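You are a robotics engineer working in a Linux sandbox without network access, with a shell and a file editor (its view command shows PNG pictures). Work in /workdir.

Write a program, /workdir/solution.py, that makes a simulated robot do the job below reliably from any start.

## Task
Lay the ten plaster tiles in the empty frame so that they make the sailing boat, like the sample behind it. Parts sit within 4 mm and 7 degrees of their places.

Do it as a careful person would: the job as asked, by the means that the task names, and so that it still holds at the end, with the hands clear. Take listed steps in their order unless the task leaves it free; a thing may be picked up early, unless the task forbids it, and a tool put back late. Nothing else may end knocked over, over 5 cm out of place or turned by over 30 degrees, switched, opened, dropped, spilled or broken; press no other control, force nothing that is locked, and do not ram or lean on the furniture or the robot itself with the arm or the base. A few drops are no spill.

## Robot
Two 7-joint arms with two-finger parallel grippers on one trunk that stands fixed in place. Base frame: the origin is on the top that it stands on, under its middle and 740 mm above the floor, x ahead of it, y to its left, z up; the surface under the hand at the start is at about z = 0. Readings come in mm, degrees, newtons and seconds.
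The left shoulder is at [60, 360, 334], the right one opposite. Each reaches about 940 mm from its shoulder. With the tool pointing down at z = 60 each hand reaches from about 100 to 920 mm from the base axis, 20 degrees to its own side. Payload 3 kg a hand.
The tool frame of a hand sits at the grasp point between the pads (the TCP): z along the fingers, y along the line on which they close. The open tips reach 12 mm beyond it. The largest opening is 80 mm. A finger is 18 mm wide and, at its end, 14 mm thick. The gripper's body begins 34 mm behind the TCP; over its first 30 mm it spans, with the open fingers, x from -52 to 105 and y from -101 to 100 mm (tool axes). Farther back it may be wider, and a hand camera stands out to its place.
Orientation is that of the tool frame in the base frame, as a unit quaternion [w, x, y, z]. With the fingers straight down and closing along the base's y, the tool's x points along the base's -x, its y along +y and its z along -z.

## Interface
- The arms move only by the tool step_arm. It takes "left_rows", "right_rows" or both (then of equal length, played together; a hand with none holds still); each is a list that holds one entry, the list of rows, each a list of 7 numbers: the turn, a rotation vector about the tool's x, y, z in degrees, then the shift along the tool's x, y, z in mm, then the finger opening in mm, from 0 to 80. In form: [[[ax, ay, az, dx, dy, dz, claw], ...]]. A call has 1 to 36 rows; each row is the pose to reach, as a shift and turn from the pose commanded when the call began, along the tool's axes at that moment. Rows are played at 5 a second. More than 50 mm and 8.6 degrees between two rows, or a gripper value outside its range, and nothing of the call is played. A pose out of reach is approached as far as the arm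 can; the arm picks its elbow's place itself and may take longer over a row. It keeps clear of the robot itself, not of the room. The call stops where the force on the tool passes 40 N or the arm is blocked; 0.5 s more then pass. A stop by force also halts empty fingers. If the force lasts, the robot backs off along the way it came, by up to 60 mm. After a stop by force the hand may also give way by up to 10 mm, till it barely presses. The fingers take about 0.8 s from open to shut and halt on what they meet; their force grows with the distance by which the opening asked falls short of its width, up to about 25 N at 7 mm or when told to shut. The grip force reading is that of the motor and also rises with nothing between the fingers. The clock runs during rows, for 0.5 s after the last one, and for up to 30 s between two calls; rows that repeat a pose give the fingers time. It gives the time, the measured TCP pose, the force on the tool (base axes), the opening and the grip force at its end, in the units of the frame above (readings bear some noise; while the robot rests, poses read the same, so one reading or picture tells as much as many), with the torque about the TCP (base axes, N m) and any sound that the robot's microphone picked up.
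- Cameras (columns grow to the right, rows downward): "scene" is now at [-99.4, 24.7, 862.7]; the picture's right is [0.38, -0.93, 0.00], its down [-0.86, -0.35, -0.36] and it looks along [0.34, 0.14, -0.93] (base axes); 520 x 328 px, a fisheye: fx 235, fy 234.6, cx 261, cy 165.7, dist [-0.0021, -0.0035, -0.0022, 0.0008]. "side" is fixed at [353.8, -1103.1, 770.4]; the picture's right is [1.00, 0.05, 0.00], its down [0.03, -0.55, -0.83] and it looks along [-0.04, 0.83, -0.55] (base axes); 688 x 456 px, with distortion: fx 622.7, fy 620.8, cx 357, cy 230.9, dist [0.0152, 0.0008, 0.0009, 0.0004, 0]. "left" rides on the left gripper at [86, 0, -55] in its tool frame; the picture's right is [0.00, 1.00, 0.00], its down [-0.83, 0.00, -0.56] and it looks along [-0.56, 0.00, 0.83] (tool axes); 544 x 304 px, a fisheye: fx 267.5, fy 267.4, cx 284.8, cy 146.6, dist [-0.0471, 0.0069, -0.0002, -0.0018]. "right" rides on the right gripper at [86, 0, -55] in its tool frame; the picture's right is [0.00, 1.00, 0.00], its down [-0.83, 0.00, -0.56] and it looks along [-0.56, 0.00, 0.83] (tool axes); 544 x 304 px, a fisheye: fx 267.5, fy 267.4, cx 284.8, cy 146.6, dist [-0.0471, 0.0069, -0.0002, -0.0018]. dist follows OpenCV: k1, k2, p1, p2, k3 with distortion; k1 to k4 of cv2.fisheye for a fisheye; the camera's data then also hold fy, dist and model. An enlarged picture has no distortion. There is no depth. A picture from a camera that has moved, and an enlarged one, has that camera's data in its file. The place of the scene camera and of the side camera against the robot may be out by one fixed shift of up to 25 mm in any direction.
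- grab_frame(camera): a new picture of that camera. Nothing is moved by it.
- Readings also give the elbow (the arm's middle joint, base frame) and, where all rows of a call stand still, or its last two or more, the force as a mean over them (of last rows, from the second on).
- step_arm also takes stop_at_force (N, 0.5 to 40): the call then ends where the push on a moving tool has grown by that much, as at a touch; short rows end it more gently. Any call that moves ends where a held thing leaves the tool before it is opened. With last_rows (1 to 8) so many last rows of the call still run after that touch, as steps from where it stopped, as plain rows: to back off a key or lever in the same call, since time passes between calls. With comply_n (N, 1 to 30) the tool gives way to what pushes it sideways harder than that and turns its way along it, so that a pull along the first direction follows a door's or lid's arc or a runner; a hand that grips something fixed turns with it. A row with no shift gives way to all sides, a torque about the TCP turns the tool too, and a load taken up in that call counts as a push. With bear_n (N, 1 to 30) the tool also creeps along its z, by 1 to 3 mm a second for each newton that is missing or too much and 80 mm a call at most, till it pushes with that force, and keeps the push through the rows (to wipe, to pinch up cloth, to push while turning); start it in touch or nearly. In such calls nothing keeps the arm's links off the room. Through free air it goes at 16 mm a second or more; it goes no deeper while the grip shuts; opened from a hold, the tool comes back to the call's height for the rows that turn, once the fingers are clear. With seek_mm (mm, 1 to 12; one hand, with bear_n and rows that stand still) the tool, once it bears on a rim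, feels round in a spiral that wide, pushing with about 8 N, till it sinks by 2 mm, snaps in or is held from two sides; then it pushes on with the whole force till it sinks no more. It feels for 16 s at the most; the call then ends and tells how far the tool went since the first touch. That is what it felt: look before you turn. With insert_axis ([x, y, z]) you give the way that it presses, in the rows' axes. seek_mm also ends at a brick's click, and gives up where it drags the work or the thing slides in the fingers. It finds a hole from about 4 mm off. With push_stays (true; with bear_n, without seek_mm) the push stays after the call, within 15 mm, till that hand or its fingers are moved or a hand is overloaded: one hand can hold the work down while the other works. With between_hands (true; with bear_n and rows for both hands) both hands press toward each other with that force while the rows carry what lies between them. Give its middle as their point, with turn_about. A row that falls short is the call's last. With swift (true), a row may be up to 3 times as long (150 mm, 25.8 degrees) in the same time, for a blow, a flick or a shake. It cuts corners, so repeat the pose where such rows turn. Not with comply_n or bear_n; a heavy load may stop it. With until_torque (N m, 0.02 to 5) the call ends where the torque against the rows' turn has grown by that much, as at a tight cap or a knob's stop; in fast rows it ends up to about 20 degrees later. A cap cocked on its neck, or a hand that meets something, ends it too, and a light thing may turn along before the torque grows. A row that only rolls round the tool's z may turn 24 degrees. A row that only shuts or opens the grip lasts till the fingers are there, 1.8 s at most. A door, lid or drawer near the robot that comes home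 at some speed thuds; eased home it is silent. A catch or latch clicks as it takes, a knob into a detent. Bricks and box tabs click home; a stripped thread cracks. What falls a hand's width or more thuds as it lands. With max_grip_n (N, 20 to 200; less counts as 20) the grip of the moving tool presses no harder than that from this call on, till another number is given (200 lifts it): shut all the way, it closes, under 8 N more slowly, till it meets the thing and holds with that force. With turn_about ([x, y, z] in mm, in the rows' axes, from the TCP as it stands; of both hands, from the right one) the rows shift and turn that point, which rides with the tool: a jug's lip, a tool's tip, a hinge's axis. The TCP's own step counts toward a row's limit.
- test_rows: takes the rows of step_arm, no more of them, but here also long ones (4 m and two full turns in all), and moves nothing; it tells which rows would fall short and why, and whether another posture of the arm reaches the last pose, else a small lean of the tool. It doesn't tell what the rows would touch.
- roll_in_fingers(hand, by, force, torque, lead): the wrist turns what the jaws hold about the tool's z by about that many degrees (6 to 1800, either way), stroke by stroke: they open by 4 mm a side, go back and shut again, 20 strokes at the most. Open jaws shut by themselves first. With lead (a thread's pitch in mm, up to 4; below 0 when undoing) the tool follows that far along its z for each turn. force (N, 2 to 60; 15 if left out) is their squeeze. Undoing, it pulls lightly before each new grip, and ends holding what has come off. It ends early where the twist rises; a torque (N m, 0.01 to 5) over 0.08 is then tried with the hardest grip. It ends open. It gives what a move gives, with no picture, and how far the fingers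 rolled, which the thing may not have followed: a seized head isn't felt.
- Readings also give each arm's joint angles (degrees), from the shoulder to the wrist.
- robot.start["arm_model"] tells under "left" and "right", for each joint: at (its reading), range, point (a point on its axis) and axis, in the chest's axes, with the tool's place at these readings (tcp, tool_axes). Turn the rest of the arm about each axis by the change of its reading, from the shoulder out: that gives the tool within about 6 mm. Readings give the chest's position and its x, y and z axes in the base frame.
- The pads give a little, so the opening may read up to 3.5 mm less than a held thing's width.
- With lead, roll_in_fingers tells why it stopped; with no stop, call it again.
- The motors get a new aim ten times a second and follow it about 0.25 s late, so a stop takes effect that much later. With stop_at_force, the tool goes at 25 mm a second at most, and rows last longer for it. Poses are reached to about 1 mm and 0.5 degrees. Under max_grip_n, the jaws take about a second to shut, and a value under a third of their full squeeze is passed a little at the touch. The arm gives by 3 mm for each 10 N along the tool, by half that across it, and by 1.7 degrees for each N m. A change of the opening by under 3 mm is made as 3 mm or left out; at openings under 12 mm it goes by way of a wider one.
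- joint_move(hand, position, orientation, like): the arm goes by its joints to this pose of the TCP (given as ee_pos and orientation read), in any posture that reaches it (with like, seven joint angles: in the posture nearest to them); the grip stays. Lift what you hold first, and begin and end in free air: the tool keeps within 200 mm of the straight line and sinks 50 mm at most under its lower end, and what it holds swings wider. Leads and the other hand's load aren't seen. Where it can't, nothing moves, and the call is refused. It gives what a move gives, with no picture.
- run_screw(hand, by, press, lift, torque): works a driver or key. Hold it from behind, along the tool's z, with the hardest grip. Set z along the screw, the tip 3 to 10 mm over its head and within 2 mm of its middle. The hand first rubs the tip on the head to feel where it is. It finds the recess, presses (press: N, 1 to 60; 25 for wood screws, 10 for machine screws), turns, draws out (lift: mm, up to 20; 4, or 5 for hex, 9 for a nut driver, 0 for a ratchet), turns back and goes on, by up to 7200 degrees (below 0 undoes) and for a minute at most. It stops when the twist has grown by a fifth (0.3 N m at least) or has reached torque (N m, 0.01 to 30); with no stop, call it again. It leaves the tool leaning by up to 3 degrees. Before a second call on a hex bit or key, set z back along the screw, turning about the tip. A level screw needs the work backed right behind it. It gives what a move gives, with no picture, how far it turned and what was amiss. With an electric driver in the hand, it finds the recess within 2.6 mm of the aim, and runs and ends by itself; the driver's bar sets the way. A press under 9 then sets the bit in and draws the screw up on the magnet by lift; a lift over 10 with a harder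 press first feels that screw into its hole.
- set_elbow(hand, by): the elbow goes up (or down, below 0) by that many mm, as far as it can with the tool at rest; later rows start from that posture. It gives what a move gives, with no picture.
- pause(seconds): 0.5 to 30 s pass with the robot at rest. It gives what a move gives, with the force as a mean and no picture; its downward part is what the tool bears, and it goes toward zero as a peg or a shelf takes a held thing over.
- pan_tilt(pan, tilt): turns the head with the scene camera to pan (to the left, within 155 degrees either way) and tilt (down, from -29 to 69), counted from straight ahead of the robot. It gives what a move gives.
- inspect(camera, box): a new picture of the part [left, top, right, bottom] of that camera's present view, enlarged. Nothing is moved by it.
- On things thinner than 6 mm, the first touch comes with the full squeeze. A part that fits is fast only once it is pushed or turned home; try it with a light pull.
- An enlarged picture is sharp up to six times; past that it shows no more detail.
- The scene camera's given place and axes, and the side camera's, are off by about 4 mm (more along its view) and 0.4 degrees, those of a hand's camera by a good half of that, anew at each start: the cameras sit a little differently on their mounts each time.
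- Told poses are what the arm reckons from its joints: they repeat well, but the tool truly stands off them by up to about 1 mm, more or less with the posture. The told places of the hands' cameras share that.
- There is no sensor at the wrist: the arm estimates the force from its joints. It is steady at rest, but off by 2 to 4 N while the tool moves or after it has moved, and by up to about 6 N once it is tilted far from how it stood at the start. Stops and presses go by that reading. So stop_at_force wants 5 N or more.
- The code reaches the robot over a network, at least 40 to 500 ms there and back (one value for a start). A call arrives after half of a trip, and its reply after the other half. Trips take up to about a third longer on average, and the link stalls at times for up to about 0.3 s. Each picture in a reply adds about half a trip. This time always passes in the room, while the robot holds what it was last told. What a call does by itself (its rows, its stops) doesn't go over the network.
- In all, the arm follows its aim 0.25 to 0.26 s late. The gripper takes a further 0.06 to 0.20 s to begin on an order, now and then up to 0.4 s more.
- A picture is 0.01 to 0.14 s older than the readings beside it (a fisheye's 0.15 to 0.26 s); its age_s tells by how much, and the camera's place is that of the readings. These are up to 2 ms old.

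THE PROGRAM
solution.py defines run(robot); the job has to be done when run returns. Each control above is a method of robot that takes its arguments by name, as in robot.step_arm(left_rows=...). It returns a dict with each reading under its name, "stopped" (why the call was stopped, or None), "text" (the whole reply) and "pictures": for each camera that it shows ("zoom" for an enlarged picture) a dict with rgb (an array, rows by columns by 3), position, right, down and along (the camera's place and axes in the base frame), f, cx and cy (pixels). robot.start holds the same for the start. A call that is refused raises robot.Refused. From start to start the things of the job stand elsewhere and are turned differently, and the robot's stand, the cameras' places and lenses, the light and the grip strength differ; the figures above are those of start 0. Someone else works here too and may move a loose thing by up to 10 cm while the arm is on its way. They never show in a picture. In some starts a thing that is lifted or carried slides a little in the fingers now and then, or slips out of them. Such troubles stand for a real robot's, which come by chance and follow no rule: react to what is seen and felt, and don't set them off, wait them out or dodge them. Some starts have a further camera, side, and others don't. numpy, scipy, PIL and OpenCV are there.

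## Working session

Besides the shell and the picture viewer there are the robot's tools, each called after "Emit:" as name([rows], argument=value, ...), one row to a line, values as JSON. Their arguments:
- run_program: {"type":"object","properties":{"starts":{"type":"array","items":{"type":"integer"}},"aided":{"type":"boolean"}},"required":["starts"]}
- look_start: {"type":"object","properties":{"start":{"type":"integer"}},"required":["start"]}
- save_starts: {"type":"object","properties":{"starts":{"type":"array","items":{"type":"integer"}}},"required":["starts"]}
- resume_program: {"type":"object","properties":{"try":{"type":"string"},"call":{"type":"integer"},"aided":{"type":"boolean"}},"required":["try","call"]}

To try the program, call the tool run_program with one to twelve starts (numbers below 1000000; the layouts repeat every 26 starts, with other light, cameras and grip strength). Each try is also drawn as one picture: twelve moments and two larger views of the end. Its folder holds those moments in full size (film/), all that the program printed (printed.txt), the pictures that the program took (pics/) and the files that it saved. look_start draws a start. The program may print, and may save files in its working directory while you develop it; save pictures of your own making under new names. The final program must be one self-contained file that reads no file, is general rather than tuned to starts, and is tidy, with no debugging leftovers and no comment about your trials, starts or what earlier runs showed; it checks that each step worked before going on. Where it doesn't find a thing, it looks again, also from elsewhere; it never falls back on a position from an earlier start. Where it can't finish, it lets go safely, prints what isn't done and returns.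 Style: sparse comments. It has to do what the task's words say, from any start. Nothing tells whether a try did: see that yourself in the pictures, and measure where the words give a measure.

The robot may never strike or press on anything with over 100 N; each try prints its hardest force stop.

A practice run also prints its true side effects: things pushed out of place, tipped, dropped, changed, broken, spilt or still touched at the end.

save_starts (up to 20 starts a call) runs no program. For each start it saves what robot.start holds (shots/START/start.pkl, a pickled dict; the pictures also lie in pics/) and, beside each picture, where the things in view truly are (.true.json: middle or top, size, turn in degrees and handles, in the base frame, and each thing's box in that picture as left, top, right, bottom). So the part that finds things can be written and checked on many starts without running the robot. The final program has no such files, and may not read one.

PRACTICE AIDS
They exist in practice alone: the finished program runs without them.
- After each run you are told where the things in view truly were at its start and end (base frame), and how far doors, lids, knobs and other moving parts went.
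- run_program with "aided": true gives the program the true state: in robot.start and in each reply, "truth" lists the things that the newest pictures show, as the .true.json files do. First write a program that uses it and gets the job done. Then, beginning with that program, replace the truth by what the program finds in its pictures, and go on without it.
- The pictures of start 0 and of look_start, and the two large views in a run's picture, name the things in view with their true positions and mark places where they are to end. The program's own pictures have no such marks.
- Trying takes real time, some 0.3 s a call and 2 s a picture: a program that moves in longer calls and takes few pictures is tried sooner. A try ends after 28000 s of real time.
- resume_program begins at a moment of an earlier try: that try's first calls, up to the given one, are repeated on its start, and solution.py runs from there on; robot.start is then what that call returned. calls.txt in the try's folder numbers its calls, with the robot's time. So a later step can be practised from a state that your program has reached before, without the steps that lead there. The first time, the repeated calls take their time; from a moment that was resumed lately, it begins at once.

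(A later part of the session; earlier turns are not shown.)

```bash
cd /workdir; cat src/p2_plan.py; cat src/p3_arms.py
```

```text
# ---------------------------------------------------------------- the arms and their paths

HANDS = ('left', 'right')
OTHER = {'left': 'right', 'right': 'left'}
MIRROR = {'left': np.array([1, -1, 1.0]), 'right': np.ones(3)}
SHOULDER = np.array([60, -360, 334.0])
LINKS = np.array([(0, 0, 0), (0, 0, 0), (82.5, 0, 316), (-82.5, 0, 384), (0, 0, 0), (-88, 0, 0), (0, 0, 207)])
LOWEST, HIGHEST = np.array([-140, -99, -164, 6, -84, -33, -209]), np.array([140, 99, 164, 174, 84, 179, 119])
PARKED = np.array([0, -35, 0, 115, 0, 100, 0.0])
DOWN = pose(R=np.diag([-1.0, 1, -1]))
MARGIN = 12.0

# The arm as balls: link, place on it, radius. Link 7 is the tool.
BALLS = np.array([
    (0, 0, -80, 0, 56), (0, 0, -30, 0, 60), (0, 0, -20, -70, 58), (0, 0, 0, -120, 58), (0, 0, 0, -170, 60),
    (1, 0, 30, 0, 58), (1, 0, 80, 0, 56), (1, 0, 20, 70, 56), (1, 0, 0, 120, 56), (1, 0, 0, 170, 56),
    (2, 0, 0, 216, 58), (2, 30, 20, 270, 55), (2, 82, 60, 316, 53), (2, 82, 20, 316, 54),
    (3, 0, -20, 0, 54), (3, 0, -60, 0, 53), (3, -50, -20, 35, 54), (3, -82, 0, 95, 56),
    (4, 0, 0, -230, 55), (4, 0, 45, -180, 45), (4, 0, 75, -130, 35), (4, 0, 88, -75, 35), (4, 0, 82, 0, 48),
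    (4, 0, 30, 0, 48), (5, 0, -5, 0, 48), (5, -44, 0, 0, 48), (5, -88, 0, -35, 46), (5, -88, 0, 15, 46),
    (7, 0, 0, -137, 46), (7, 0, -58, -122, 30), (7, 0, 55, -110, 26),
    *[(7, 0, y, z, r) for y in (-80, -50, 50, 80) for z, r in ((-88, 28), (-56, 25))],
    (7, 0, -38, -8, 14), (7, 0, 0, -8, 14), (7, 0, 38, -8, 14), (7, 0, 0, -60, 52), (7, 86, 0, -55, 22)], float)
BALL_LINK, BALL_SIZE = BALLS[:, 0].astype(int), BALLS[:, 4]
FIXTURES = [(pose(), rosette(6, 52, 52), 0, 90), (pose((8, 0, 0)), rect(68, 30), 60, 120),
            (pose((12, 0, 0), rot(1, -6.8)), rosette(4, 27, 27), 0, 900),
            *[(flat(60, y, 0), rosette(16, 98, 98), 0, 150) for y in (-360, 360)]]


def tool(x, y, z, yaw, lean=0.0):
    """The tool pointing down; a lean tips it about the line on which the fingers close."""
    return flat(x, y, yaw, z) @ pose(R=rot(1, lean)) @ DOWN


def key_of(T):
    return np.r_[T[:3, 3], np.degrees([np.arctan2(-T[0, 1], T[1, 1]), np.arctan2(T[2, 0], -T[2, 2])])]


def chain(q):
    R, p, links = np.eye(3), np.broadcast_to(SHOULDER, q.shape[:-1] + (3,)), []
    for i in range(7):
        R = R @ rot(1 if i % 2 else 2, q[..., i])
        links.append((p, R))
        p = p + R @ LINKS[i]
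    return links + [(p, R)]


def forward(hand, q):
    p, R = chain(q)[-1]
    return p * MIRROR[hand], R * np.outer(MIRROR[hand], MIRROR[hand])


def balls(hand, q):
    out = np.empty(q.shape[:-1] + (len(BALLS), 3))
    for i, (p, R) in enumerate(chain(q)):
        out[..., BALL_LINK == i, :] = p[..., None, :] + BALLS[BALL_LINK == i, 1:4] @ np.swapaxes(R, -1, -2)
    return out * MIRROR[hand]


def postures(hand, T):
    """Joint angles that reach a pose, for a grid of angles of the last joint."""
    j7 = np.arange(-204, 115, 2.0)
    p, R = T[:3, 3] * MIRROR[hand], T[:3, :3] * np.outer(MIRROR[hand], MIRROR[hand])
    R6 = R @ rot(2, -j7)
    V = p - R @ LINKS[6] - R6 @ LINKS[5] - SHOULDER
    upper, fore = np.linalg.norm(LINKS[2:4], axis=1)
    bend = np.arctan2(np.abs(LINKS[2:4, 0]), LINKS[2:4, 2]).sum()
    with np.errstate(invalid='ignore'):
        j4 = np.degrees(np.arccos(((V * V).sum(1) - upper ** 2 - fore ** 2) / (2 * upper * fore)) + bend)
        V4, V6 = rot(1, -j4) @ LINKS[2] + LINKS[3], np.einsum('nij,ni->nj', R6, V)
        j5 = np.degrees(np.arcsin(-V6[:, 1] / V4[:, 0]))
    j6 = wrap(np.degrees(np.arctan2(V4[:, 0] * np.cos(np.radians(j5)), V4[:, 2]) - np.arctan2(V6[:, 0], V6[:, 2])))
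    R3 = R6 @ rot(1, -j6) @ rot(2, -j5) @ rot(1, -j4)
    j1, j3 = np.degrees([np.arctan2(R3[:, 1, 2], R3[:, 0, 2]), np.arctan2(R3[:, 2, 1], -R3[:, 2, 0])])
    j2 = np.degrees(np.arccos(np.clip(R3[:, 2, 2], -1, 1)))
    q = np.vstack([np.c_[j1, j2, j3, j4, j5, j6, j7], np.c_[wrap(j1 + 180), -j2, wrap(j3 + 180), j4, j5, j6, j7]])
    return q[((q > LOWEST + 4) & (q < HIGHEST - 4)).all(1)]


class Room:
    """What the arms have to keep clear of. They stay over the part of the table that the work takes up."""

    def __init__(self):
        self.limit = np.array([720.0, 510.0])
        self.solids = list(FIXTURES)
        self.low = []

    def distance(self, P):
        return np.min([distance_to(solid, P) for solid in self.solids] + [(self.limit - P[..., :2]).min(-1)], 0)

    def headroom(self, P):
        return np.min([distance_to(solid, P) for solid in self.low if P[:, 2].min() < 75] + [P[:, 2] + 8], 0)


class Planner:
    """Paths for one arm while the other is parked; load holds the corners of what it carries, in tool axes."""

    def __init__(self, room, hand, load=(), other=PARKED):
        self.room, self.hand, self.load = room, hand, np.reshape(load, (-1, 3))
        self.other = balls(OTHER[hand], other)

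    def clearance(self, q):
        B, (p, R) = balls(self.hand, q), forward(self.hand, q)
        moving, root, tip = BALL_LINK >= 2, BALL_LINK <= 2, BALL_LINK >= 5
        P, size = B[:, moving], BALL_SIZE[moving]
        others = (cdist(P.reshape(-1, 3), self.other) - BALL_SIZE).min(1).reshape(P.shape[:2])
        own = np.linalg.norm(B[:, root, None] - B[:, None, tip], axis=-1) - BALL_SIZE[root, None] - BALL_SIZE[tip]
        # The elbow folds less far when the forearm's bulge faces the shoulder.
        fold = MARGIN + 8 * (163 + np.clip((q[:, 4] + 60) / 3, 0, 8) - q[:, 3])
        return np.min([(np.minimum(self.room.distance(P), others) - size).min(1), own.min((1, 2)), fold,
                       (B[..., 2] - BALL_SIZE - 45)[:, BALL_LINK < 7].min(1), self.room.headroom(B[:, -1]) - 13,
                       self.room.distance(p[:, None] + self.load @ np.swapaxes(R, 1, 2)).min(1, initial=999) + 15], 0)

    def options(self, T, margin=MARGIN):
        """Free postures at a pose, and how awkward each is."""
        q = postures(self.hand, T)
        if not len(q):
            return q, np.zeros(0)
        clear, slack = self.clearance(q), np.minimum(q - LOWEST, HIGHEST - q)
        strain = (np.maximum(0, 1 - slack / 20) ** 2).sum(1) * 2 + np.maximum(0, 1 - clear / 60) ** 2 * 3
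        strain += (q[:, 4] / 90) ** 2 + (q[:, 2] / 90) ** 2 + np.maximum(0, 1 - q[:, 3] / 60) * 5
        strain += np.maximum(0, 22 - clear) / 5
        return q[clear > margin], strain[clear > margin]

    def ease(self, T):
        return self.options(T)[1].min(initial=np.inf)

    def courses(self, a, b):
        """Tool paths between two keys (x, y, z, yaw, lean), the likeliest first."""
        vias = [(a[:3] + b[:3]) / 2, (*a[:2], b[2]), (*b[:2], a[2]),
                *product((230, 310, 390), (-480, -340, -200, -70, 70, 200, 340, 480), {a[2], b[2]})]
        if not len(self.load):
            vias += [(*b[:2], 260), (*a[:2], 260)]
        body = np.vstack([BALLS[BALL_LINK == 7, 1:], np.c_[self.load, np.zeros(len(self.load))]])
        short = wrap(b[3] - a[3])
        for turn in (short, short - np.copysign(360, short)):
            change, found = np.array([turn, b[4] - a[4]]), []
            for via, (first, last) in product(vias, ((0.5, 0.5), (0, 1), (0, 0), (1, 1))):
                ends = np.array([a, *[(*p, *(a[3:] + k * change)) for p, k in ((via, first), (via, last), (b[:3], 1))]])
                counts = np.ceil(np.linalg.norm(np.diff(ends, axis=0) / (25, 25, 25, 10, 6), axis=1)).astype(int)
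                keys = np.vstack([a] + [np.linspace(u, v, n + 1)[1:] for u, v, n in zip(ends, ends[1:], counts)])
                radius = np.linalg.norm(keys[:, :2] - (SHOULDER * MIRROR[self.hand])[:2], axis=1)
                found.append((len(keys) + np.maximum(0, 310 - radius).sum() / 15, keys))
            tried = 0
            for _, keys in sorted(found, key=lambda m: m[0]):
                P = keys[:, None, :3] + body[:, :3] @ DOWN[:3, :3] @ rot(1, -keys[:, 4]) @ rot(2, -keys[:, 3])
                clear = (self.room.distance(P) - body[:, 3]).min(1)
                if clear.min() > min(2 * MARGIN, clear[0] - 1, clear[-1] - 1):
                    tried += 1
                    yield keys
                if tried == 4:
                    break

    def follow(self, keys, start, goal, margin):
        """The cheapest run of postures along a tool path: cost, joint angles."""
        layers = []
        for key in keys:
            layers.append(self.options(tool(*key), margin))
            if not len(layers[-1][0]):
                return np.inf, None
        layers = [layers[0] if start is None else (start[None], np.zeros(1))] + layers
        layers.append(layers[-1] if goal is None else (goal[None], np.zeros(1)))
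        q, strain = (np.concatenate(part) for part in zip(*layers))
        bounds = np.cumsum([0] + [len(layer[0]) for layer in layers])
        edges = [(np.full(bounds[1], len(q)), np.arange(bounds[1]), 1 + 100 * strain[:bounds[1]])]
        for lo, mid, hi in zip(bounds, bounds[1:], bounds[2:]):
            apart = cdist(q[lo:mid], q[lo:hi])
            i, j = np.nonzero(apart < 40)
            edges.append((i + lo, j + lo, 1 + apart[i, j] + apart[i, j] ** 2 / 60 + 4 * strain[j + lo]))
        i, j, weight = (np.concatenate(part) for part in zip(*edges))
        cost, before = dijkstra(csr_matrix((weight, (i, j)), shape=(len(q) + 1,) * 2), indices=len(q), return_predecessors=True)
        cost = cost[bounds[-2]:-1] + 100 * strain[bounds[-2]:]
        path = [bounds[-2] + cost.argmin()]
        while 0 <= before[path[-1]] < len(q):
            path.append(before[path[-1]])
        return cost.min(), q[path[::-1]]

    def direct(self, a, b, margin):
        """Whether the joints may run straight from one posture to another."""
        q = np.linspace(a, b, int(np.abs(b - a).max() / 3) + 3)
        p, R = forward(self.hand, q)
        stray = np.linalg.norm(p - np.linspace(p[0], p[-1], len(p)), axis=1).max()
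        rise = p[:, 2] - np.linspace(p[0, 2], p[-1, 2], len(p))
        if len(self.load):
            level = (R[:, 2] @ R[0, 2]).min() > np.cos(np.radians(4)) and -3 < rise.min() and rise.max() < 12
        else:
            level = R[:, 2, 2].max() < -0.75 and p[:, 2].min() > min(p[0, 2], p[-1, 2]) - 8
        return level and stray < 100 and np.abs(b - a).max() < 130 and self.clearance(q).min() > margin

    def route(self, A, B, start=None, goal=None):
        """Cost and joint waypoints from one tool pose to another; either end's posture may be left free."""
        margin = MARGIN if start is None else min(MARGIN, self.clearance(start[None])[0] - 2)
        best = np.inf, None
        for keys in self.courses(key_of(A), key_of(B)):
            best = min(best, self.follow(keys, start, goal, margin), key=lambda m: m[0])
            if best[0] < 45 * len(keys) + 150:
                break
        cost, q = best
        if cost == np.inf:
            return cost, None
        clear, stops = self.clearance(q), [0]
        while stops[-1] < len(q) - 1:
            i = stops[-1]
            stops.append(next(j for j in range(len(q) - 1, i, -1) if j == i + 1 or
                              self.direct(q[i], q[j], min(35, clear[i:j + 1].min() - 3))))
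        return cost, q[stops]


# ---------------------------------------------------------------- grips

TIP, PAD, FINGER = 12.0, 9.0, 14.0
LIFT = 52.0


class Grip:
    """A way to hold a tile by its relief: the tool's pose on the tile, the width held and how unsteady it is."""

    def __init__(self, tile, yaw, lean=0.0):
        self.yaw = yaw
        rim = along_outline(tile.relief, 0.3, 0)[0]

        def jaws(turn):
            x, y = (rim @ rot(2, yaw + turn)[:2, :2]).T
            y = y[np.abs(x) < PAD - 1]
            return y.min(), y.max()

        low, high = jaws(0)
        self.width = high - low
        height = SLAB + 0.6 + TIP * np.cos(np.radians(lean)) + PAD * np.sin(np.radians(abs(lean)))
        self.T = flat(0, 0, yaw) @ tool(lean / 10, (low + high) / 2, height, 0, lean)
        self.pinch = flat(0, 0, yaw) @ pose((0, (low + high) / 2, 20))
        self.load = carry(np.linalg.inv(self.T), at_height(tile.outline, 0))
        one, two = (np.ptp(jaws(turn)) - self.width for turn in (-7, 7))
        self.holds = min(one, two) > -0.05 or abs(one - two) < 0.6
        # A grip that doesn't hold turns the tile as the fingers close.
        self.least = self.width if self.holds else min(np.ptp(jaws(turn)) for turn in range(-80, 81, 8))
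        self.flaw = (min(1.2, max(0, 0.3 - min(one, two)) * 2) + self.width / 30 + abs(lean) / 15
                     + min(1.5, abs(one - two) / 2) * (min(one, two) < 0) + (self.width - self.least) / 12)

    def fingers(self, T, spare):
        """The ground that both fingers cover when they stand off the relief by spare."""
        return outline_at(T @ self.pinch, rect(PAD, self.width / 2 + spare + FINGER))


@lru_cache
def firm_grips(tile):
    kept = []
    for grip in sorted((Grip(tile, yaw) for yaw in range(0, 180, 3)), key=lambda grip: grip.flaw):
        if grip.holds and all(abs(wrap(2 * (grip.yaw - other.yaw))) > 50 for other in kept):
            kept.append(grip)
    return kept + [Grip(tile, grip.yaw + 180) for grip in kept]


@lru_cache
def fetching_grips(tile):
    """Also slanted and leaning grips, for a tile that lies in a tight place."""
    firm = {(grip.yaw, 0): grip for grip in firm_grips(tile)}
    yaws = sorted({yaw for yaw, _ in firm} | set(range(0, 360, 10)))
    return [firm.get(key) or Grip(tile, *key) for key in product(yaws, (0, -12, 12, -22, 22, -30, 30, -37, 37))]


# ---------------------------------------------------------------- the robot

class Trouble(Exception):
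    """A step did not work."""


class NoWay(Trouble):
    """There is no room for a move."""


class Lost(Trouble):
    """A thing has to be found again: a tile that was last known at a place, or else the frame."""

    def __init__(self, text, place=None):
        super().__init__(text)
        self.place = place


class Arms:
    """The robot's readings, moves and pictures."""

    def __init__(self, robot):
        self.robot, self.now, self.room = robot, robot.start, Room()
        self.aim = {hand: self.at(hand) for hand in HANDS}
        self.opening, self.trail = dict.fromkeys(HANDS, 80.0), {hand: [] for hand in HANDS}
        self.fix = {camera: np.eye(4) for camera in (*HANDS, 'scene')}
        self.lens = {camera: self.picture(camera) for camera in HANDS}
        self.mount = {hand: np.linalg.inv(self.at(hand)) @ self.lens[hand].told for hand in HANDS}

    def at(self, hand):
        w, x, y, z = self.now[hand + '_orientation']
        return pose(self.now[hand + '_ee_pos'], Rotation.from_quat([x, y, z, w]).as_matrix())

    def joints(self, hand):
        return np.array(self.now[hand + '_joint angles'], float)

    def gap(self, hand):
        return self.now[hand + '_finger_gap']

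    def planner(self, hand, load=()):
        return Planner(self.room, hand, load, self.joints(OTHER[hand]))

    def step(self, hand, *poses, opening=None, pace=25.0, rest=1, **options):
        """Short straight moves through the poses; tells whether the last one was reached."""
        if opening is not None:
            self.opening[hand] = float(np.clip(opening, 0, 80))
        ends = [np.zeros(6)] + [untwist(np.linalg.inv(self.aim[hand]) @ T) for T in poses]
        rows = []
        for a, b in zip(ends, ends[1:]):
            count = max(np.linalg.norm((b - a)[:3]) / pace, np.linalg.norm((b - a)[3:]) / 6, 1)
            rows += list(np.linspace(a, b, int(np.ceil(count)) + 1)[1:])
        rows = [[*map(float, np.roll(row, 3)), self.opening[hand]] for row in rows + ends[-1:] * rest]
        if len(rows) > 36:
            raise Trouble('too far for a short move')
        self.now = self.robot.step_arm(**{hand + '_rows': [rows]}, **options)
        self.aim[hand] = self.aim[hand] @ twist(ends[-1])
        short = untwist(np.linalg.inv(self.aim[hand]) @ self.at(hand))
        reached = not self.now['stopped'] and np.linalg.norm(short[:3]) < 2.5 and np.linalg.norm(short[3:]) < 1.5
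        if not reached:
            self.aim[hand] = self.at(hand)
        return reached

    def jaws(self, hand, opening):
        self.step(hand, opening=opening, rest=3)

    def rise(self, hand, z, **options):
        return self.step(hand, raised(self.aim[hand], max(0, z - self.aim[hand][2, 3])), **options)

    def swing(self, hand, q, splits=2):
        """Move by the joints; a move that the robot finds no way for is made in parts."""
        T, start = pose(*forward(hand, q)), self.joints(hand)
        x, y, z, w = map(float, Rotation.from_matrix(T[:3, :3]).as_quat())
        try:
            self.now = self.robot.joint_move(hand=hand, position=T[:3, 3].tolist(), orientation=[w, x, y, z], like=q.tolist())
        except self.robot.Refused:
            note('refused leg', hand, start, q, key_of(self.at(hand)), key_of(T))
            if splits and np.abs(q - start).max() > 20:
                self.swing(hand, (start + q) / 2, splits - 1)
                self.swing(hand, q, splits - 1)
            elif not self.step(hand, T):
                raise Trouble('the arm does not get there')
            return
        self.aim[hand] = T if max(offset(T, self.at(hand))) < 2 and not self.now['stopped'] else self.at(hand)
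        if self.now['stopped']:
            raise Trouble(f'the arm was stopped: {self.now["stopped"]}')

    def follow_route(self, hand, T, goal, load=()):
        _, stops = self.planner(hand, load).route(self.at(hand), T, self.joints(hand), goal)
        for q in () if stops is None else stops[1:]:
            self.trail[hand].append(self.joints(hand))
            self.swing(hand, q)
        return stops is not None

    def travel(self, hand, T, goal=None, load=()):
        """Go to a pose through free air, with the other arm out of the way."""
        self.park(OTHER[hand])
        if self.follow_route(hand, T, goal, load):
            return
        if not len(load):
            self.park(hand)
            if self.follow_route(hand, T, goal):
                return
        raise NoWay('there is no free way')

    def park(self, hand):
        """Bring an empty hand up to its side; where there is no way from here, first back the way it came."""
        while np.abs(self.joints(hand) - PARKED).max() > 6:
            if self.planner(hand).direct(self.joints(hand), PARKED, 40):
                self.swing(hand, PARKED)
                break
            if self.follow_route(hand, pose(*forward(hand, PARKED)), PARKED):
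                break
            if not self.trail[hand]:
                raise NoWay('there is no free way to the side')
            self.swing(hand, self.trail[hand].pop())
        self.trail[hand].clear()

    def fingers(self, hand):
        """The fingers and the gripper's body, as things that hide the view."""
        T, g = self.at(hand) @ ACROSS, self.gap(hand) / 2
        finger = np.array([(g - 1.5, -36), (g + 28, -36), (g + 16, 13), (g - 1.5, 13)])
        return [(T, finger, -11, 11), (T, finger[::-1] * (-1, 1), -11, 11), (T, rect(104, 33) - (0, 66), -27, 27)]

    def view(self, camera, picture):
        return View(picture, self.fix[camera], self.fingers(camera) if camera in HANDS else ())

    def picture(self, camera):
        return self.view(camera, self.robot.grab_frame(camera=camera)['pictures'][camera])

    def close_up(self, camera, points):
        """An enlarged picture of the part of the view that holds the points."""
        lens = self.lens[camera]
        if camera in HANDS:
            lens.T = self.at(camera) @ self.mount[camera]
        uv, size = lens.project(points), np.array(lens.rgb.shape[1::-1])
        low = np.clip(uv.min(0), 0, size - 60)
        high = np.clip(uv.max(0), low + 60, size)
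        reply = self.robot.inspect(camera=camera, box=[int(v) for v in (*low, *high)])
        return self.view(camera, reply['pictures']['zoom'])


def around(T, radius):
    return np.vstack([at_height(rosette(6, radius, radius) + T[:2, 3], T[2, 3] + z) for z in (0, RELIEF)])
```

```bash
cd /workdir; cat src/p4_survey.py; cat src/p5_job.py
```

```text
# ---------------------------------------------------------------- what stands where

ON_TABLE, ON_FLOOR, TIPPED = (3, 3, 0.4, 0.1, 0.1, 5), (2, 2, 0.5, 0.5, 0.5, 3), (3, 3, 3, 6, 6, 5)
FRAME_SPREAD = (2, 2, 0.5, 0.15, 0.15, 1)


def sits_right(tile, T):
    return T is not None and offset(tile.home, T)[0] < 3.5 and offset(tile.home, T)[1] < 4.5


class Table:
    """The places of the sample, the frame and the tiles, and the ways to find them. Laid tiles count from the frame."""

    def __init__(self, arms):
        self.arms, self.room = arms, arms.room
        self.frame = self.sample = None
        self.loose, self.laid = {}, {}
        self.sides = cycle((0, 10, 20, 5, 15, 25, 12))

    def places(self):
        return {**self.loose, **{tile: self.frame @ T for tile, T in self.laid.items()}}

    def missing(self):
        return [tile for tile in TILES if tile not in self.places()]

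    def on_frame(self, tile, T, spare=0.0):
        return gap_between(outline_at(T, tile.outline), outline_at(self.frame, FRAME_OUT)) < spare

    def blind(self, near=None, but=None):
        """The sample and the tiles near a place, as things that hide the view."""
        return [Sample.solid(self.sample)] + [solid for tile, T in self.places().items() for solid in tile.solids(T)
                                              if tile is not but and near is not None and offset(T, near)[0] < 130]

    def update_room(self, but=None):
        self.room.solids = FIXTURES + [Sample.solid(self.sample)]
        self.room.low = [(self.frame, FRAME_OUT, 0, FLOOR + RELIEF)]
        self.room.low += [(T, tile.outline, 0, RELIEF) for tile, T in self.loose.items() if tile is not but]

    def scene_views(self, pan=0):
        for hand in HANDS:
            self.arms.park(hand)
        self.arms.robot.pan_tilt(pan=pan, tilt=68)
        self.arms.robot.pause(seconds=0.5)
        self.arms.lens['scene'] = self.arms.picture('scene')
        return [self.arms.close_up('scene', at_height(rect(340, 270) + (370, y), 0)) for y in (-280, 70, 420)]

    def find_sample(self, views):
        guesses = [m for view in views for m in Chart(view, (300, -400), (950, 550), 2.5).sample_guesses()]
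        score, T = max(guesses, key=lambda m: m[0], default=(0, None))
        if score < 0.05:
            raise Trouble('the sample is not in sight')
        self.sample = T

    def find_frame(self, views):
        blind = self.blind()
        found = [best_fit([view], Frame, Chart(view, (40, -400), (620, 500), 2.5, blind).frame_guesses(),
                          (8, 8, 15, 0.3, 0.3, 4), (8, 4, 2), blind) for view in views]
        quality, T = max(found, key=lambda m: m[0])
        note('scene frame', quality)
        if quality < 0.35:
            raise Trouble('the frame is not in sight')
        upright = yaw_of(self.sample if self.frame is None else self.frame)
        self.frame = flat(*T[:2, 3], upright + wrap(2 * (yaw_of(T) - upright)) / 2)
        self.update_room()
        return T[:3, 3]

    def find_tiles(self, views, blind):
        """Note where the pictures show the missing tiles; a place goes to the tile that fits it best."""
        found = []
        for view in views:
            chart = Chart(view, (-40, -620), (700, 720), 1.5, blind)
            found += [(*best_fit([view], tile, chart.tile_guesses(tile), ON_TABLE, (4, 2, 1.5), blind), tile)
                      for tile in self.missing()]
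        for quality, T, tile in sorted(found, key=lambda m: -m[0]):
            if quality > 0.45 and tile not in self.loose and not self.on_frame(tile, T, -3):
                if all(offset(T, other)[0] > 22 for other in self.places().values()):
                    note('found', tile.name, quality, T[:2, 3])
                    self.loose[tile] = level(T)

    def survey(self):
        for hand in HANDS:
            self.arms.rise(hand, 380)
            self.arms.swing(hand, PARKED)
        views = self.scene_views()
        self.find_sample(views)
        seen = self.find_frame(views)
        for hand in HANDS:
            self.calibrate(hand)
        for view in views:
            view.move(pose(self.frame[:3, 3] - seen))
        self.arms.fix['scene'] = np.linalg.inv(views[0].told) @ views[0].T
        self.find_sample(views)
        self.find_tiles(views, self.blind())
        self.room.limit = np.array([self.sample[0, 3] + 150, max([510] + [T[1, 3] + 150 for T in self.loose.values()])])

    def lookouts(self, hand, xy):
        """Easy poses from which the hand camera shows a place, from different sides, with their awkwardness."""
        planner, found, chosen = Planner(self.room, hand), [], []
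        for yaw in range(next(self.sides), 360, 30):
            options = [flat(*xy, yaw) @ tool(ahead, 0, z, 0) for ahead, z in product((-35, 0, 40), (130, 170))]
            found.append(min(((planner.ease(T), yaw, T) for T in options), key=lambda m: m[0]))
        for ease, yaw, T in sorted(found, key=lambda m: m[0]):
            if ease < np.inf and all(abs(wrap(yaw - other)) > 80 for _, other, _ in chosen):
                chosen.append((ease, yaw, T))
        return [(ease, T) for ease, _, T in chosen[:3]]

    def look_round(self, place, radius, hand=None):
        """Close pictures of a place from up to three sides."""
        options = {h: self.lookouts(h, place[:2, 3]) for h in ([hand] if hand else HANDS)}
        hand = max(options, key=lambda h: sum(1 / (1 + ease) for ease, _ in options[h]))
        for _, T in options[hand]:
            try:
                self.arms.travel(hand, T)
            except NoWay:
                continue
            self.arms.step(hand, opening=80)
            yield hand, self.arms.close_up(hand, around(place, radius))

    def frame_in(self, view, blind, reach):
        """The frame as a hand camera shows it, within reach of where it was: share of edges that agree, pose."""
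        xy, steps = self.frame[:2, 3], np.arange(-(reach // 45), reach // 45 + 1) * 45
        chart, search = Chart(view, xy - 160 - reach, xy + 160 + reach, 2.0, blind), (5, 5, 3, 0.6, 0.6, 3)
        guesses = [m for shift in product(steps, steps)
                   for m in chart.match(Frame, xy + shift, yaw_of(self.frame), 24, min(reach / 2, 35))]
        _, T = best_fit([view], Frame, guesses, search, (6, 3, 1.5), blind)
        # A pose that is off by the rim's width fits most edges, too.
        guesses = [] if T is None else [T @ flat(x, y, 0) for x, y in product((0, -16, 16), repeat=2)]
        fits = [fit([view], Frame, level(T), search, (6, 3, 1.5, 0.8), blind) for T in guesses + [self.frame]]
        return max(((share * (chart.agreement(Frame, T[None])[0] > 0.08), T) for T, share, _ in fits), key=lambda m: m[0])

    def calibrate(self, hand):
        """Find how the hand camera really sits, from views of the frame."""
        told, seen = [], []
        for _, view in self.look_round(self.frame, 150, hand):
            share, T = self.frame_in(view, self.blind(), 50)
            if share > 0.78:
                told.append(view.told)
                seen.append(np.linalg.inv(view.T) @ T)
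                self.frame = level(T)
        corners = at_height(FRAME_OUT, RIM)

        def misses(x):
            wanted = carry(self.frame @ flat(*x[6:]), corners)
            return np.r_[np.ravel([carry(a @ twist(x[:6]) @ b, corners) - wanted for a, b in zip(told, seen)]),
                         x[:6] / (5, 5, 5, 0.5, 0.5, 0.5)]

        x = least_squares(misses, np.zeros(9), loss='soft_l1').x
        note('calibrated', hand, x, np.abs(misses(x)[:-6]).max(initial=0), len(seen))
        if len(seen) < 2 or np.abs(misses(x)[:-6]).max() > 2.5:
            raise Trouble(f'the {hand} camera gives no steady view of the frame')
        self.arms.fix[hand], self.frame = twist(x[:6]), self.frame @ flat(*x[6:])

    def follow_frame(self, hand, close, blind=()):
        """Measure the frame from where the hand is; tells how far it lay from where it was thought to be."""
        old, wide, blind = self.frame, self.arms.picture(hand), [*blind, *self.blind(self.frame)]
        T, share, doubt = fit([close, wide], Frame, level(old), FRAME_SPREAD, blind=blind)
        note('frame', share, untwist(np.linalg.inv(old) @ T), doubt)
        if share < 0.8:
            _, guess = self.frame_in(wide, blind, 110)
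            other, better, _ = fit([close, wide], Frame, level(guess), FRAME_SPREAD, blind=blind)
            note('frame again', share, better, untwist(np.linalg.inv(old) @ other))
            if better > share + 0.05:
                T, share = other, better
        if share < 0.55:
            raise Lost('the frame is not where it was')
        self.frame = T if offset(old, T)[0] < 4 else level(T)
        self.update_room()
        return max(offset(old, T))

    def look_at(self, hand, tile):
        """Find a loose tile again from close by; tells how far it lay from where it was thought to be."""
        T = self.loose.pop(tile)
        blind, lying = self.blind(), T[2, 3] < 1
        for view in (lambda: self.arms.close_up(hand, around(T, tile.size + 40)), lambda: self.arms.picture(hand)):
            view = view()
            chart = Chart(view, T[:2, 3] - 170, T[:2, 3] + 170, 1.0, blind)
            guesses = [(chart.agreement(tile, T[None])[0], T)]
            if lying:
                guesses += chart.match(tile, T[:2, 3], yaw_of(T), 12, 20) + chart.tile_guesses(tile)
            guesses = [m for m in guesses if all(offset(m[1], other)[0] > 15 for other in self.places().values())]
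            quality, seen = best_fit([view], tile, guesses, ON_TABLE if lying else (2, 2, 0.6, 1, 1, 3), (3, 1.5, 0.8), blind)
            note('look', tile.name, quality, None if seen is None else untwist(np.linalg.inv(T) @ seen))
            if quality > (0.18 if seen is not None and max(offset(T, seen)) < 10 else 0.42):
                self.loose[tile] = level(seen) if lying else seen
                return max(offset(T, seen))
        raise Lost(f'the {tile.name} is not where it was', T)

    def locate(self, place):
        """Look round a place for missing tiles, however they lie on other things."""
        views, charts = [], []
        for _, view in self.look_round(place, 130):
            views.append(view)
            charts.append(Chart(view, place[:2, 3] - 170, place[:2, 3] + 170, 1.0, self.blind()))
        for tile in self.missing() if views else ():
            guesses = []
            for chart in charts:
                for _, T in chart.tile_guesses(tile):
                    ray = chart.view.eye - T[:3, 3] - (0, 0, RELIEF)
                    poses = np.array([pose(ray * z / ray[2]) @ T for z in range(0, 44, 4)])
                    scores = np.prod([other.agreement(tile, poses) for other in charts], 0)
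                    guesses.append((scores.max(), poses[scores.argmax()]))
            guesses = [m for m in guesses if all(offset(m[1], other)[0] > 10 for other in self.places().values())]
            guesses = [tumble(charts, tile, T) for _, T in sorted(guesses, key=lambda m: -m[0])[:4]]
            quality, T = best_fit(views, tile, guesses, TIPPED, (3, 2, 1.2, 0.8), self.blind())
            note('locate', tile.name, quality, [round(m[0], 2) for m in guesses], None if T is None else untwist(T), None if T is None else tilt_of(T))
            if quality < 0.3:
                continue
            inside, aside = tile.settled(np.linalg.inv(self.frame) @ T, FLOOR), tile.settled(T, 0)
            if sits_right(tile, inside):
                self.laid[tile] = inside
            else:
                self.loose[tile] = aside if aside is not None else T if inside is None else self.frame @ inside

    def search(self, hint=None):
        """Look for the missing tiles: near the hint, from the head, on the frame, then with each hand from above."""
        if hint is not None:
            self.locate(hint)
        if self.missing():
            views = self.scene_views()
            self.find_frame(views)
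            self.find_tiles(views, self.blind())
        if self.missing():
            self.locate(self.frame)
        for turn, hand in product((10, -25, 40), HANDS):
            if self.missing():
                for arm in HANDS:
                    self.arms.park(arm)
                self.arms.swing(hand, np.array([turn / 3, -25, 0, 125, 0, 122, turn], float))
                self.arms.jaws(hand, 80)
                views = [self.arms.close_up(hand, around(flat(270, -y * MIRROR[hand][1], 0), 250)) for y in (400, 150)]
                self.find_tiles(views, self.blind())
                self.arms.swing(hand, PARKED)

    def check(self, views, tiles, needed):
        """Measure laid tiles in views that count from the frame; gives those that are seen to sit right."""
        good = []
        for tile in tiles:
            T = self.laid[tile]
            blind = [other.solids(at)[1] for other, at in self.laid.items() if other is not tile]
            seen, share, doubt = fit(views, tile, T, TIPPED if views[1:] else ON_FLOOR, (2, 1, 0.7), blind)
            note('  check', len(views), tile.name[:12], share, untwist(np.linalg.inv(tile.home) @ seen), np.abs(carry(seen, at_height(tile.outline, SLAB))[:, 2] - 28).max(), doubt)
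            seen = tile.settled(seen, FLOOR)
            if share > needed and doubt[:2].max() < 0.8 and sits_right(tile, seen):
                good.append(tile)
                if share > 0.7 and doubt[:2].max() < 0.45:
                    self.laid[tile] = seen
        return good

    def from_frame(self, hand, view):
        """Measure the frame in a view, and count the view from it."""
        self.follow_frame(hand, view)
        view.blind += self.blind()
        view.move(np.linalg.inv(self.frame))
        return view

    def inspect(self, tiles):
        """Make sure from several sides that these tiles sit right; those that don't count as missing."""
        tiles, views = [tile for tile in tiles if tile in self.laid], []
        for hand, view in self.look_round(self.frame, 140):
            views.append(self.from_frame(hand, view))
            good = self.check(views, tiles, 0.6) if views[1:] else []
            tiles = [tile for tile in tiles if tile not in good]
            if not tiles:
                return
        for tile in tiles:
            del self.laid[tile]
        raise Lost('a tile does not sit right', self.frame)


# ---------------------------------------------------------------- the job

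# Outer tiles first, so that each finds an open side.
ORDER = [TILES[i] for i in (0, 1, 2, 5, 6, 3, 7, 4, 9, 8)]
GRIPPED, SLID = (1.5, 3, 0.3, 0.3, 0.3, 5), (0.4, 0.7, 2.5, 0.5, 4, 1.5)


def hover(T):
    return level(T, max(LIFT, T[2, 3] + 30 + 50 * np.sin(np.radians(tilt_of(T)))))


class Job:
    def __init__(self, robot):
        self.arms = Arms(robot)
        self.table, self.room = Table(self.arms), self.arms.room
        self.hand = self.tile = self.grip = None
        self.held = self.gripped = self.origin = self.width = None
< truncated lines 289-312 >
...ine_at(self.table.frame, FRAME_OUT))
        return min((gap_between(fingers, thing) for thing in things), default=99)

    def carries(self, tile, offers, tries=8):
        """The best of the offers (awkwardness, hand, grip, target) for which there is a way."""
        found = []
        for strain, hand, grip, target in sorted(offers, key=lambda m: m[0])[:tries]:
            A, B = hover(self.table.loose[tile]) @ grip.T, hover(target) @ grip.T
            cost, stops = Planner(self.room, hand, grip.load).route(A, B)
            if stops is not None:
                found.append((strain + cost / 200 + 0.7 * (hand != self.hand), hand, grip, stops[0], target))
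            if len(found) == 2:
                break
        return min(found, key=lambda m: m[0])[1:] if found else None

    def home_stances(self, tile):
        """How the tile can be laid; a leaning hand serves only where an upright one has too little room."""
        home = self.table.frame @ tile.home
        for grips in (firm_grips(tile), fetching_grips(tile)):
            found = self.stances(tile, home, [grip for grip in grips if grip.holds and self.crowding(tile, grip, home) > -1.5])
            if min(found.values(), default=np.inf) < 6:
                break
        return dict(sorted(found.items(), key=lambda m: m[1])[:20])

    def ways_home(self, tile, T, places):
        home, picks = self.table.frame @ tile.home, self.stances(tile, T, {grip for _, grip in places})
        return [(picks[way] + places[way] - way[1].flaw, *way, home) for way in places if way in picks]

    def ways_aside(self, tile, xy, picks, places):
        offers = []
        for turn in (0, 45, -45, 90, -90):
            spot = flat(*xy, yaw_of(self.table.loose[tile]) + turn)
            onward = min((m[0] for m in self.ways_home(tile, spot, places)), default=np.inf) + abs(turn) / 90
            offers += [(strain + onward + Planner(self.room, hand, grip.load).ease(spot @ grip.T), hand, grip, spot)
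                       for (hand, grip), strain in picks if onward < np.inf]
        return [offer for offer in offers if offer[0] < np.inf]

    def free_spots(self, tile, near):
        others = [outline_at(T, other.outline) for other, T in self.table.loose.items() if other is not tile]
        others.append(outline_at(self.table.frame, FRAME_OUT))
        spots = np.array(list(product(range(190, 471, 35), range(-315, 316, 35))), float)
        spots = spots[np.min([outside(poly, spots) for poly in others], 0) > max(tile.size, 45) + 12]
        spots = spots[self.room.distance(at_height(spots, 60)) > 110]
        return spots[np.argsort(np.linalg.norm(spots - near[:2, 3], axis=1) + 0.8 * np.abs(spots[:, 1]))]

    def plan(self, tile):
        """Hand, grip, posture and target for the tile's next move: home, or a spot from where it can go home."""
        self.table.update_room(tile)
        T = self.table.loose[tile]
        blocked = any(self.table.on_frame(other, at) and offset(at, self.table.frame @ tile.home)[0] < tile.size + other.size
                      for other, at in self.table.loose.items() if other is not tile)
        places = self.home_stances(tile)
        way = None if blocked else self.carries(tile, self.ways_home(tile, T, places))
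        if way or blocked and not self.table.on_frame(tile, T):
            return way
        picks = sorted(self.stances(tile, T, fetching_grips(tile)).items(), key=lambda m: m[1])
        for some in (picks[:4], picks[4:32:4]):
            for xy in self.free_spots(tile, T)[:36:3] if some else ():
                way = self.carries(tile, self.ways_aside(tile, xy, some, places), 4)
                if way:
                    return way

    def seats(self):
        """Where on the frame the tile has most room to go down, and where it then leaves most room for the rest."""
        tile, laid = self.tile, self.table.laid
        shifts = np.array(list(product(np.arange(-4, 4.1, 0.2), repeat=2)))
        outline, far = outline_at(tile.home, tile.outline), np.linalg.norm(shifts, axis=1)
        gaps = [-outside(FRAME_IN, outline + shifts[:, None]).max(1)]
        gaps += [gap_between(outline, outline_at(T, other.outline), shifts) for other, T in laid.items()]
        room = np.min(gaps, 0)
        wanted = sum(np.exp(-gap_between(outline, outline_at(other.home, other.outline), shifts).clip(0) / 1.5)
                     for other in TILES if other is not tile and other not in laid)
        seat = shifts[np.argmin(wanted + 0.03 * far ** 2 + 5 * np.maximum(0, 0.3 - room) + np.maximum(0, far - 1.8))]
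        entry = shifts[np.argmax(np.minimum(room, 3) - 0.08 * np.linalg.norm(shifts - seat, axis=1))]
        note('seats', entry, seat, room[np.abs(shifts - entry).sum(1).argmin()], room[np.abs(shifts - seat).sum(1).argmin()])
        return entry, seat

    # Moving a tile.

    def lying(self):
        return self.arms.at(self.hand) @ self.held

    def shift(self, *poses, **options):
        """Short moves of the held tile."""
        reached = self.arms.step(self.hand, *[T @ np.linalg.inv(self.held) for T in poses], **options)
        self.check_grip()
        return reached

    def check_grip(self):
        if self.arms.gap(self.hand) < self.width - 6:
            place, self.held = level(self.lying()), None
            raise Lost(f'the {self.tile.name} slipped out', place)

    def pick(self):
        arms, hand, tile, grip = self.arms, self.hand, self.tile, self.grip
        T = self.origin = self.table.loose[tile]
        G = T @ grip.T
        opening = grip.width + 5 + 2 * np.clip(self.crowding(tile, grip, T), 0.5, 8.5)
        if not arms.step(hand, raised(G, hover(T)[2, 3] - T[2, 3] - 8), T @ pose((0, 0, 15)) @ grip.T, opening=opening):
            raise Trouble('the hand did not get to the tile')
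        # The fingers come close before the last bit, so that they pass over the slab's edge.
        arms.step(hand, raised(G, 2.5), pace=5, stop_at_force=8)
        if offset(G, arms.at(hand))[0] > 5:
            raise Trouble('the fingers met something')
        arms.step(hand, opening=min(opening, grip.width + 5))
        arms.step(hand, G, pace=1.5, stop_at_force=8)
        arms.jaws(hand, 0)
        self.width = arms.gap(hand)
        note('grip', self.width, grip.width, untwist(np.linalg.inv(G) @ arms.at(hand)), arms.now[hand + '_contact_force'])
        if not grip.least - 7 < self.width < grip.width + 5:
            raise Trouble('the fingers did not close on the relief')
        view, blind, guesses = arms.close_up(hand, around(T, tile.size + 8)), self.table.blind(T, tile), [T]
        if not grip.holds or abs(self.width - grip.width) > 4:
            chart = Chart(view, T[:2, 3] - 100, T[:2, 3] + 100, 1.0, blind)
            guesses += [guess for _, guess in chart.match(tile, T[:2, 3], yaw_of(T), 9, 80, T[2, 3])]
        found = [fit([view], tile, guess, GRIPPED, (3, 1.5, 0.8), blind, grip.pinch) for guess in guesses]
        seen, share, doubt = max(found, key=lambda m: m[1])
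        note('gripped', share, untwist(np.linalg.inv(T @ grip.pinch) @ seen @ grip.pinch), doubt, len(found))
        seen = seen if share > 0.5 else T
        self.held = self.gripped = np.linalg.inv(arms.at(hand)) @ seen
        del self.table.loose[tile]
        self.shift(raised(seen, 16), raised(hover(seen), 1), pace=15)

    def sight(self):
        """Measure how the tile sits in the fingers now; it may have slid down and tipped. Tells whether it can be laid."""
        arms, hand, pinch = self.arms, self.hand, self.grip.pinch
        self.check_grip()
        T, found = arms.at(hand) @ self.gripped, []
        view = arms.close_up(hand, around(T, self.tile.size + 10))
        for drop, tip in product((0, 3, 6, 9), (0, -6, 6, -13, 13)):
            guess = raised(T @ pinch @ pose(R=rot(1, tip)) @ np.linalg.inv(pinch), -drop)
            seen, share, _ = fit([view], self.tile, guess, SLID, (2.5, 1.5, 0.8), pinch=pinch)
            slid = np.abs(untwist(np.linalg.inv(T @ pinch) @ seen @ pinch)[[2, 4]])
            found.append((share - slid @ (0.008, 0.004), 0.52 if (slid < (1.5, 2.5)).all() else 0.7, seen))
            if found[0][0] > 0.88:
                break
        score, needed, seen = max(found, key=lambda m: m[0])
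        note('held', score, needed, untwist(np.linalg.inv(T @ pinch) @ seen @ pinch), 'h0', found[0][0])
        if score > needed:
            self.held = np.linalg.inv(arms.at(hand)) @ seen
        return view, score > needed and offset(T, seen)[1] < 8

    def carry_to(self, T):
        self.table.update_room()
        self.arms.travel(self.hand, hover(T) @ np.linalg.inv(self.held), load=carry(self.held, at_height(self.tile.outline, 0)))
        self.shift()

    def release(self):
        arms, hand = self.arms, self.hand
        arms.jaws(hand, self.width + 6)
        self.held = None
        arms.step(hand, raised(arms.aim[hand], 14), pace=7, rest=0)
        arms.rise(hand, 85, opening=80)

    def set_down(self, spot):
        self.carry_to(spot)
        self.sight()
        self.shift(raised(spot, LIFT - 5), raised(spot, 42))
        self.shift(raised(spot, -0.3), pace=5, stop_at_force=8)
        if self.lying()[2, 3] > 9:
            self.shift(hover(spot))
            raise NoWay('the spot is taken')
        self.table.loose[self.tile] = spot
        self.release()

    def insert(self):
        table, tile = self.table, self.tile

        def above(xy, z):
            return table.frame @ pose((*xy, z)) @ tile.home

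        def measure():
            view, seen = self.sight()
            moved = table.follow_frame(self.hand, view, tile.solids(self.lying()))
            if not seen:
                raise Trouble('the tile is not seen in the fingers')
            return moved

        for _ in range(3):
            self.carry_to(table.frame @ tile.home)
            if measure() < 4:
                break
        else:
            raise Lost('the frame is not seen steadily')
        entry, seat = self.seats()
        for aside in ((0, 0), (0, 0), (1.2, 0), (-1.2, 0)):
            self.shift(above(entry, 30), above(entry, 18), pace=12, rest=2)
            if measure() > 4:
                self.shift(hover(self.lying()))
                raise Lost('the frame has moved')
            way = entry + rot(2, self.grip.yaw)[:2, :2] @ aside
            self.shift(above(way, 17), above(way, 1.5), pace=4, stop_at_force=9)
            depth = (np.linalg.inv(above(way, 0)) @ self.lying())[2, 3]
            note('down', depth, untwist(np.linalg.inv(above(way, 0)) @ self.lying()), self.arms.now[self.hand + '_contact_force'])
            if depth < 6:
                self.shift(above(seat, max(1, depth - 1)), above(seat, max(0, depth - 2.5)), pace=1.5)
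                note('seated', untwist(np.linalg.inv(above(seat, 0)) @ self.lying()), self.arms.now[self.hand + '_contact_force'])
                table.laid[tile] = pose((*seat, 0)) @ tile.home
                return self.release()
        self.shift(hover(self.lying()))
        raise Trouble('the tile does not go in')

    def move(self, posture, target):
        arms, table, hand, tile = self.arms, self.table, self.hand, self.tile
        arms.travel(hand, hover(table.loose[tile]) @ self.grip.T, posture)
        arms.step(hand, opening=80)
        if table.look_at(hand, tile) > 6:
            return
        self.pick()
        if target[2, 3] < FLOOR / 2:
            return self.set_down(level(target @ self.grip.T @ self.held))
        self.insert()
        view = table.from_frame(hand, arms.close_up(hand, around(table.frame, 140)))
        if tile not in table.check([view], list(table.laid), 0.75):
            table.inspect([tile])

    def advance(self):
        """Make the next move; tiles that lie astray on the frame come first, the topmost before the others."""
        loose = self.table.loose
        tiles = [tile for tile in ORDER if tile in loose]
        for tile in sorted(tiles, key=lambda tile: -loose[tile][2, 3] - self.table.on_frame(tile, loose[tile])):
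            way = self.plan(tile)
            if way:
                self.tile, (self.hand, self.grip, posture, target) = tile, way
                note('plan', tile.name, self.hand, self.grip.yaw, key_of(self.grip.T)[4], posture, target[:3, 3])
                try:
                    return self.move(posture, target)
                except Trouble as trouble:
                    self.failed[tile, self.hand, self.grip] += not isinstance(trouble, Lost)
                    raise
            note('no plan', tile.name)
        raise Trouble('no tile can be taken')

    def free_hands(self):
        """Set down what is held and bring the hands up."""
        arms, table = self.arms, self.table
        if self.held is not None:
            self.shift(rest=3)
            self.shift(hover(self.lying()) if self.lying()[2, 3] < LIFT - 8 else self.lying())
            spots = [flat(*xy, yaw_of(T)) for xy in self.free_spots(self.tile, self.lying())[:6] for T in (self.lying(), self.origin)]
            for spot in [level(self.origin)] * (not table.on_frame(self.tile, self.origin, 15)) + spots:
                try:
                    return self.set_down(spot)
                except NoWay:
                    continue
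            self.shift(level(self.lying()), pace=5, stop_at_force=8)
            self.release()
        for hand in HANDS:
            if arms.at(hand)[2, 3] < 65:
                arms.jaws(hand, arms.gap(hand) + 6)
                arms.rise(hand, 85)

    def work(self):
        table, setbacks, lost = self.table, 0, None
        surveyed = False
        while setbacks < 8:
            try:
                self.free_hands()
                if not surveyed:
                    table.survey()
                    surveyed = True
                if lost and lost.place is None:
                    table.find_frame(table.scene_views())
                if table.missing() and (lost or not table.loose or not self.tile):
                    table.search(lost and lost.place)
                lost = None
                if table.loose:
                    self.advance()
                elif table.missing():
                    raise Trouble('a tile is not in sight')
                else:
                    return table.inspect(TILES)
            except (Trouble, self.arms.robot.Refused) as trouble:
                note('TROUBLE', trouble)
                print(f'Trying again: {trouble}.')
                setbacks += 1
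                lost = trouble if isinstance(trouble, Lost) else lost


def run(robot):
    job = Job(robot)
    job.work()
    try:
        job.free_hands()
        for hand in HANDS:
            job.arms.park(hand)
    except (Trouble, robot.Refused) as trouble:
        print(f'The hands are not back at the sides: {trouble}.')
    left = [tile.name for tile in TILES if tile not in job.table.laid]
    print('Not laid: ' + ', '.join(left) + '.' if left else 'All ten tiles are laid.')
```

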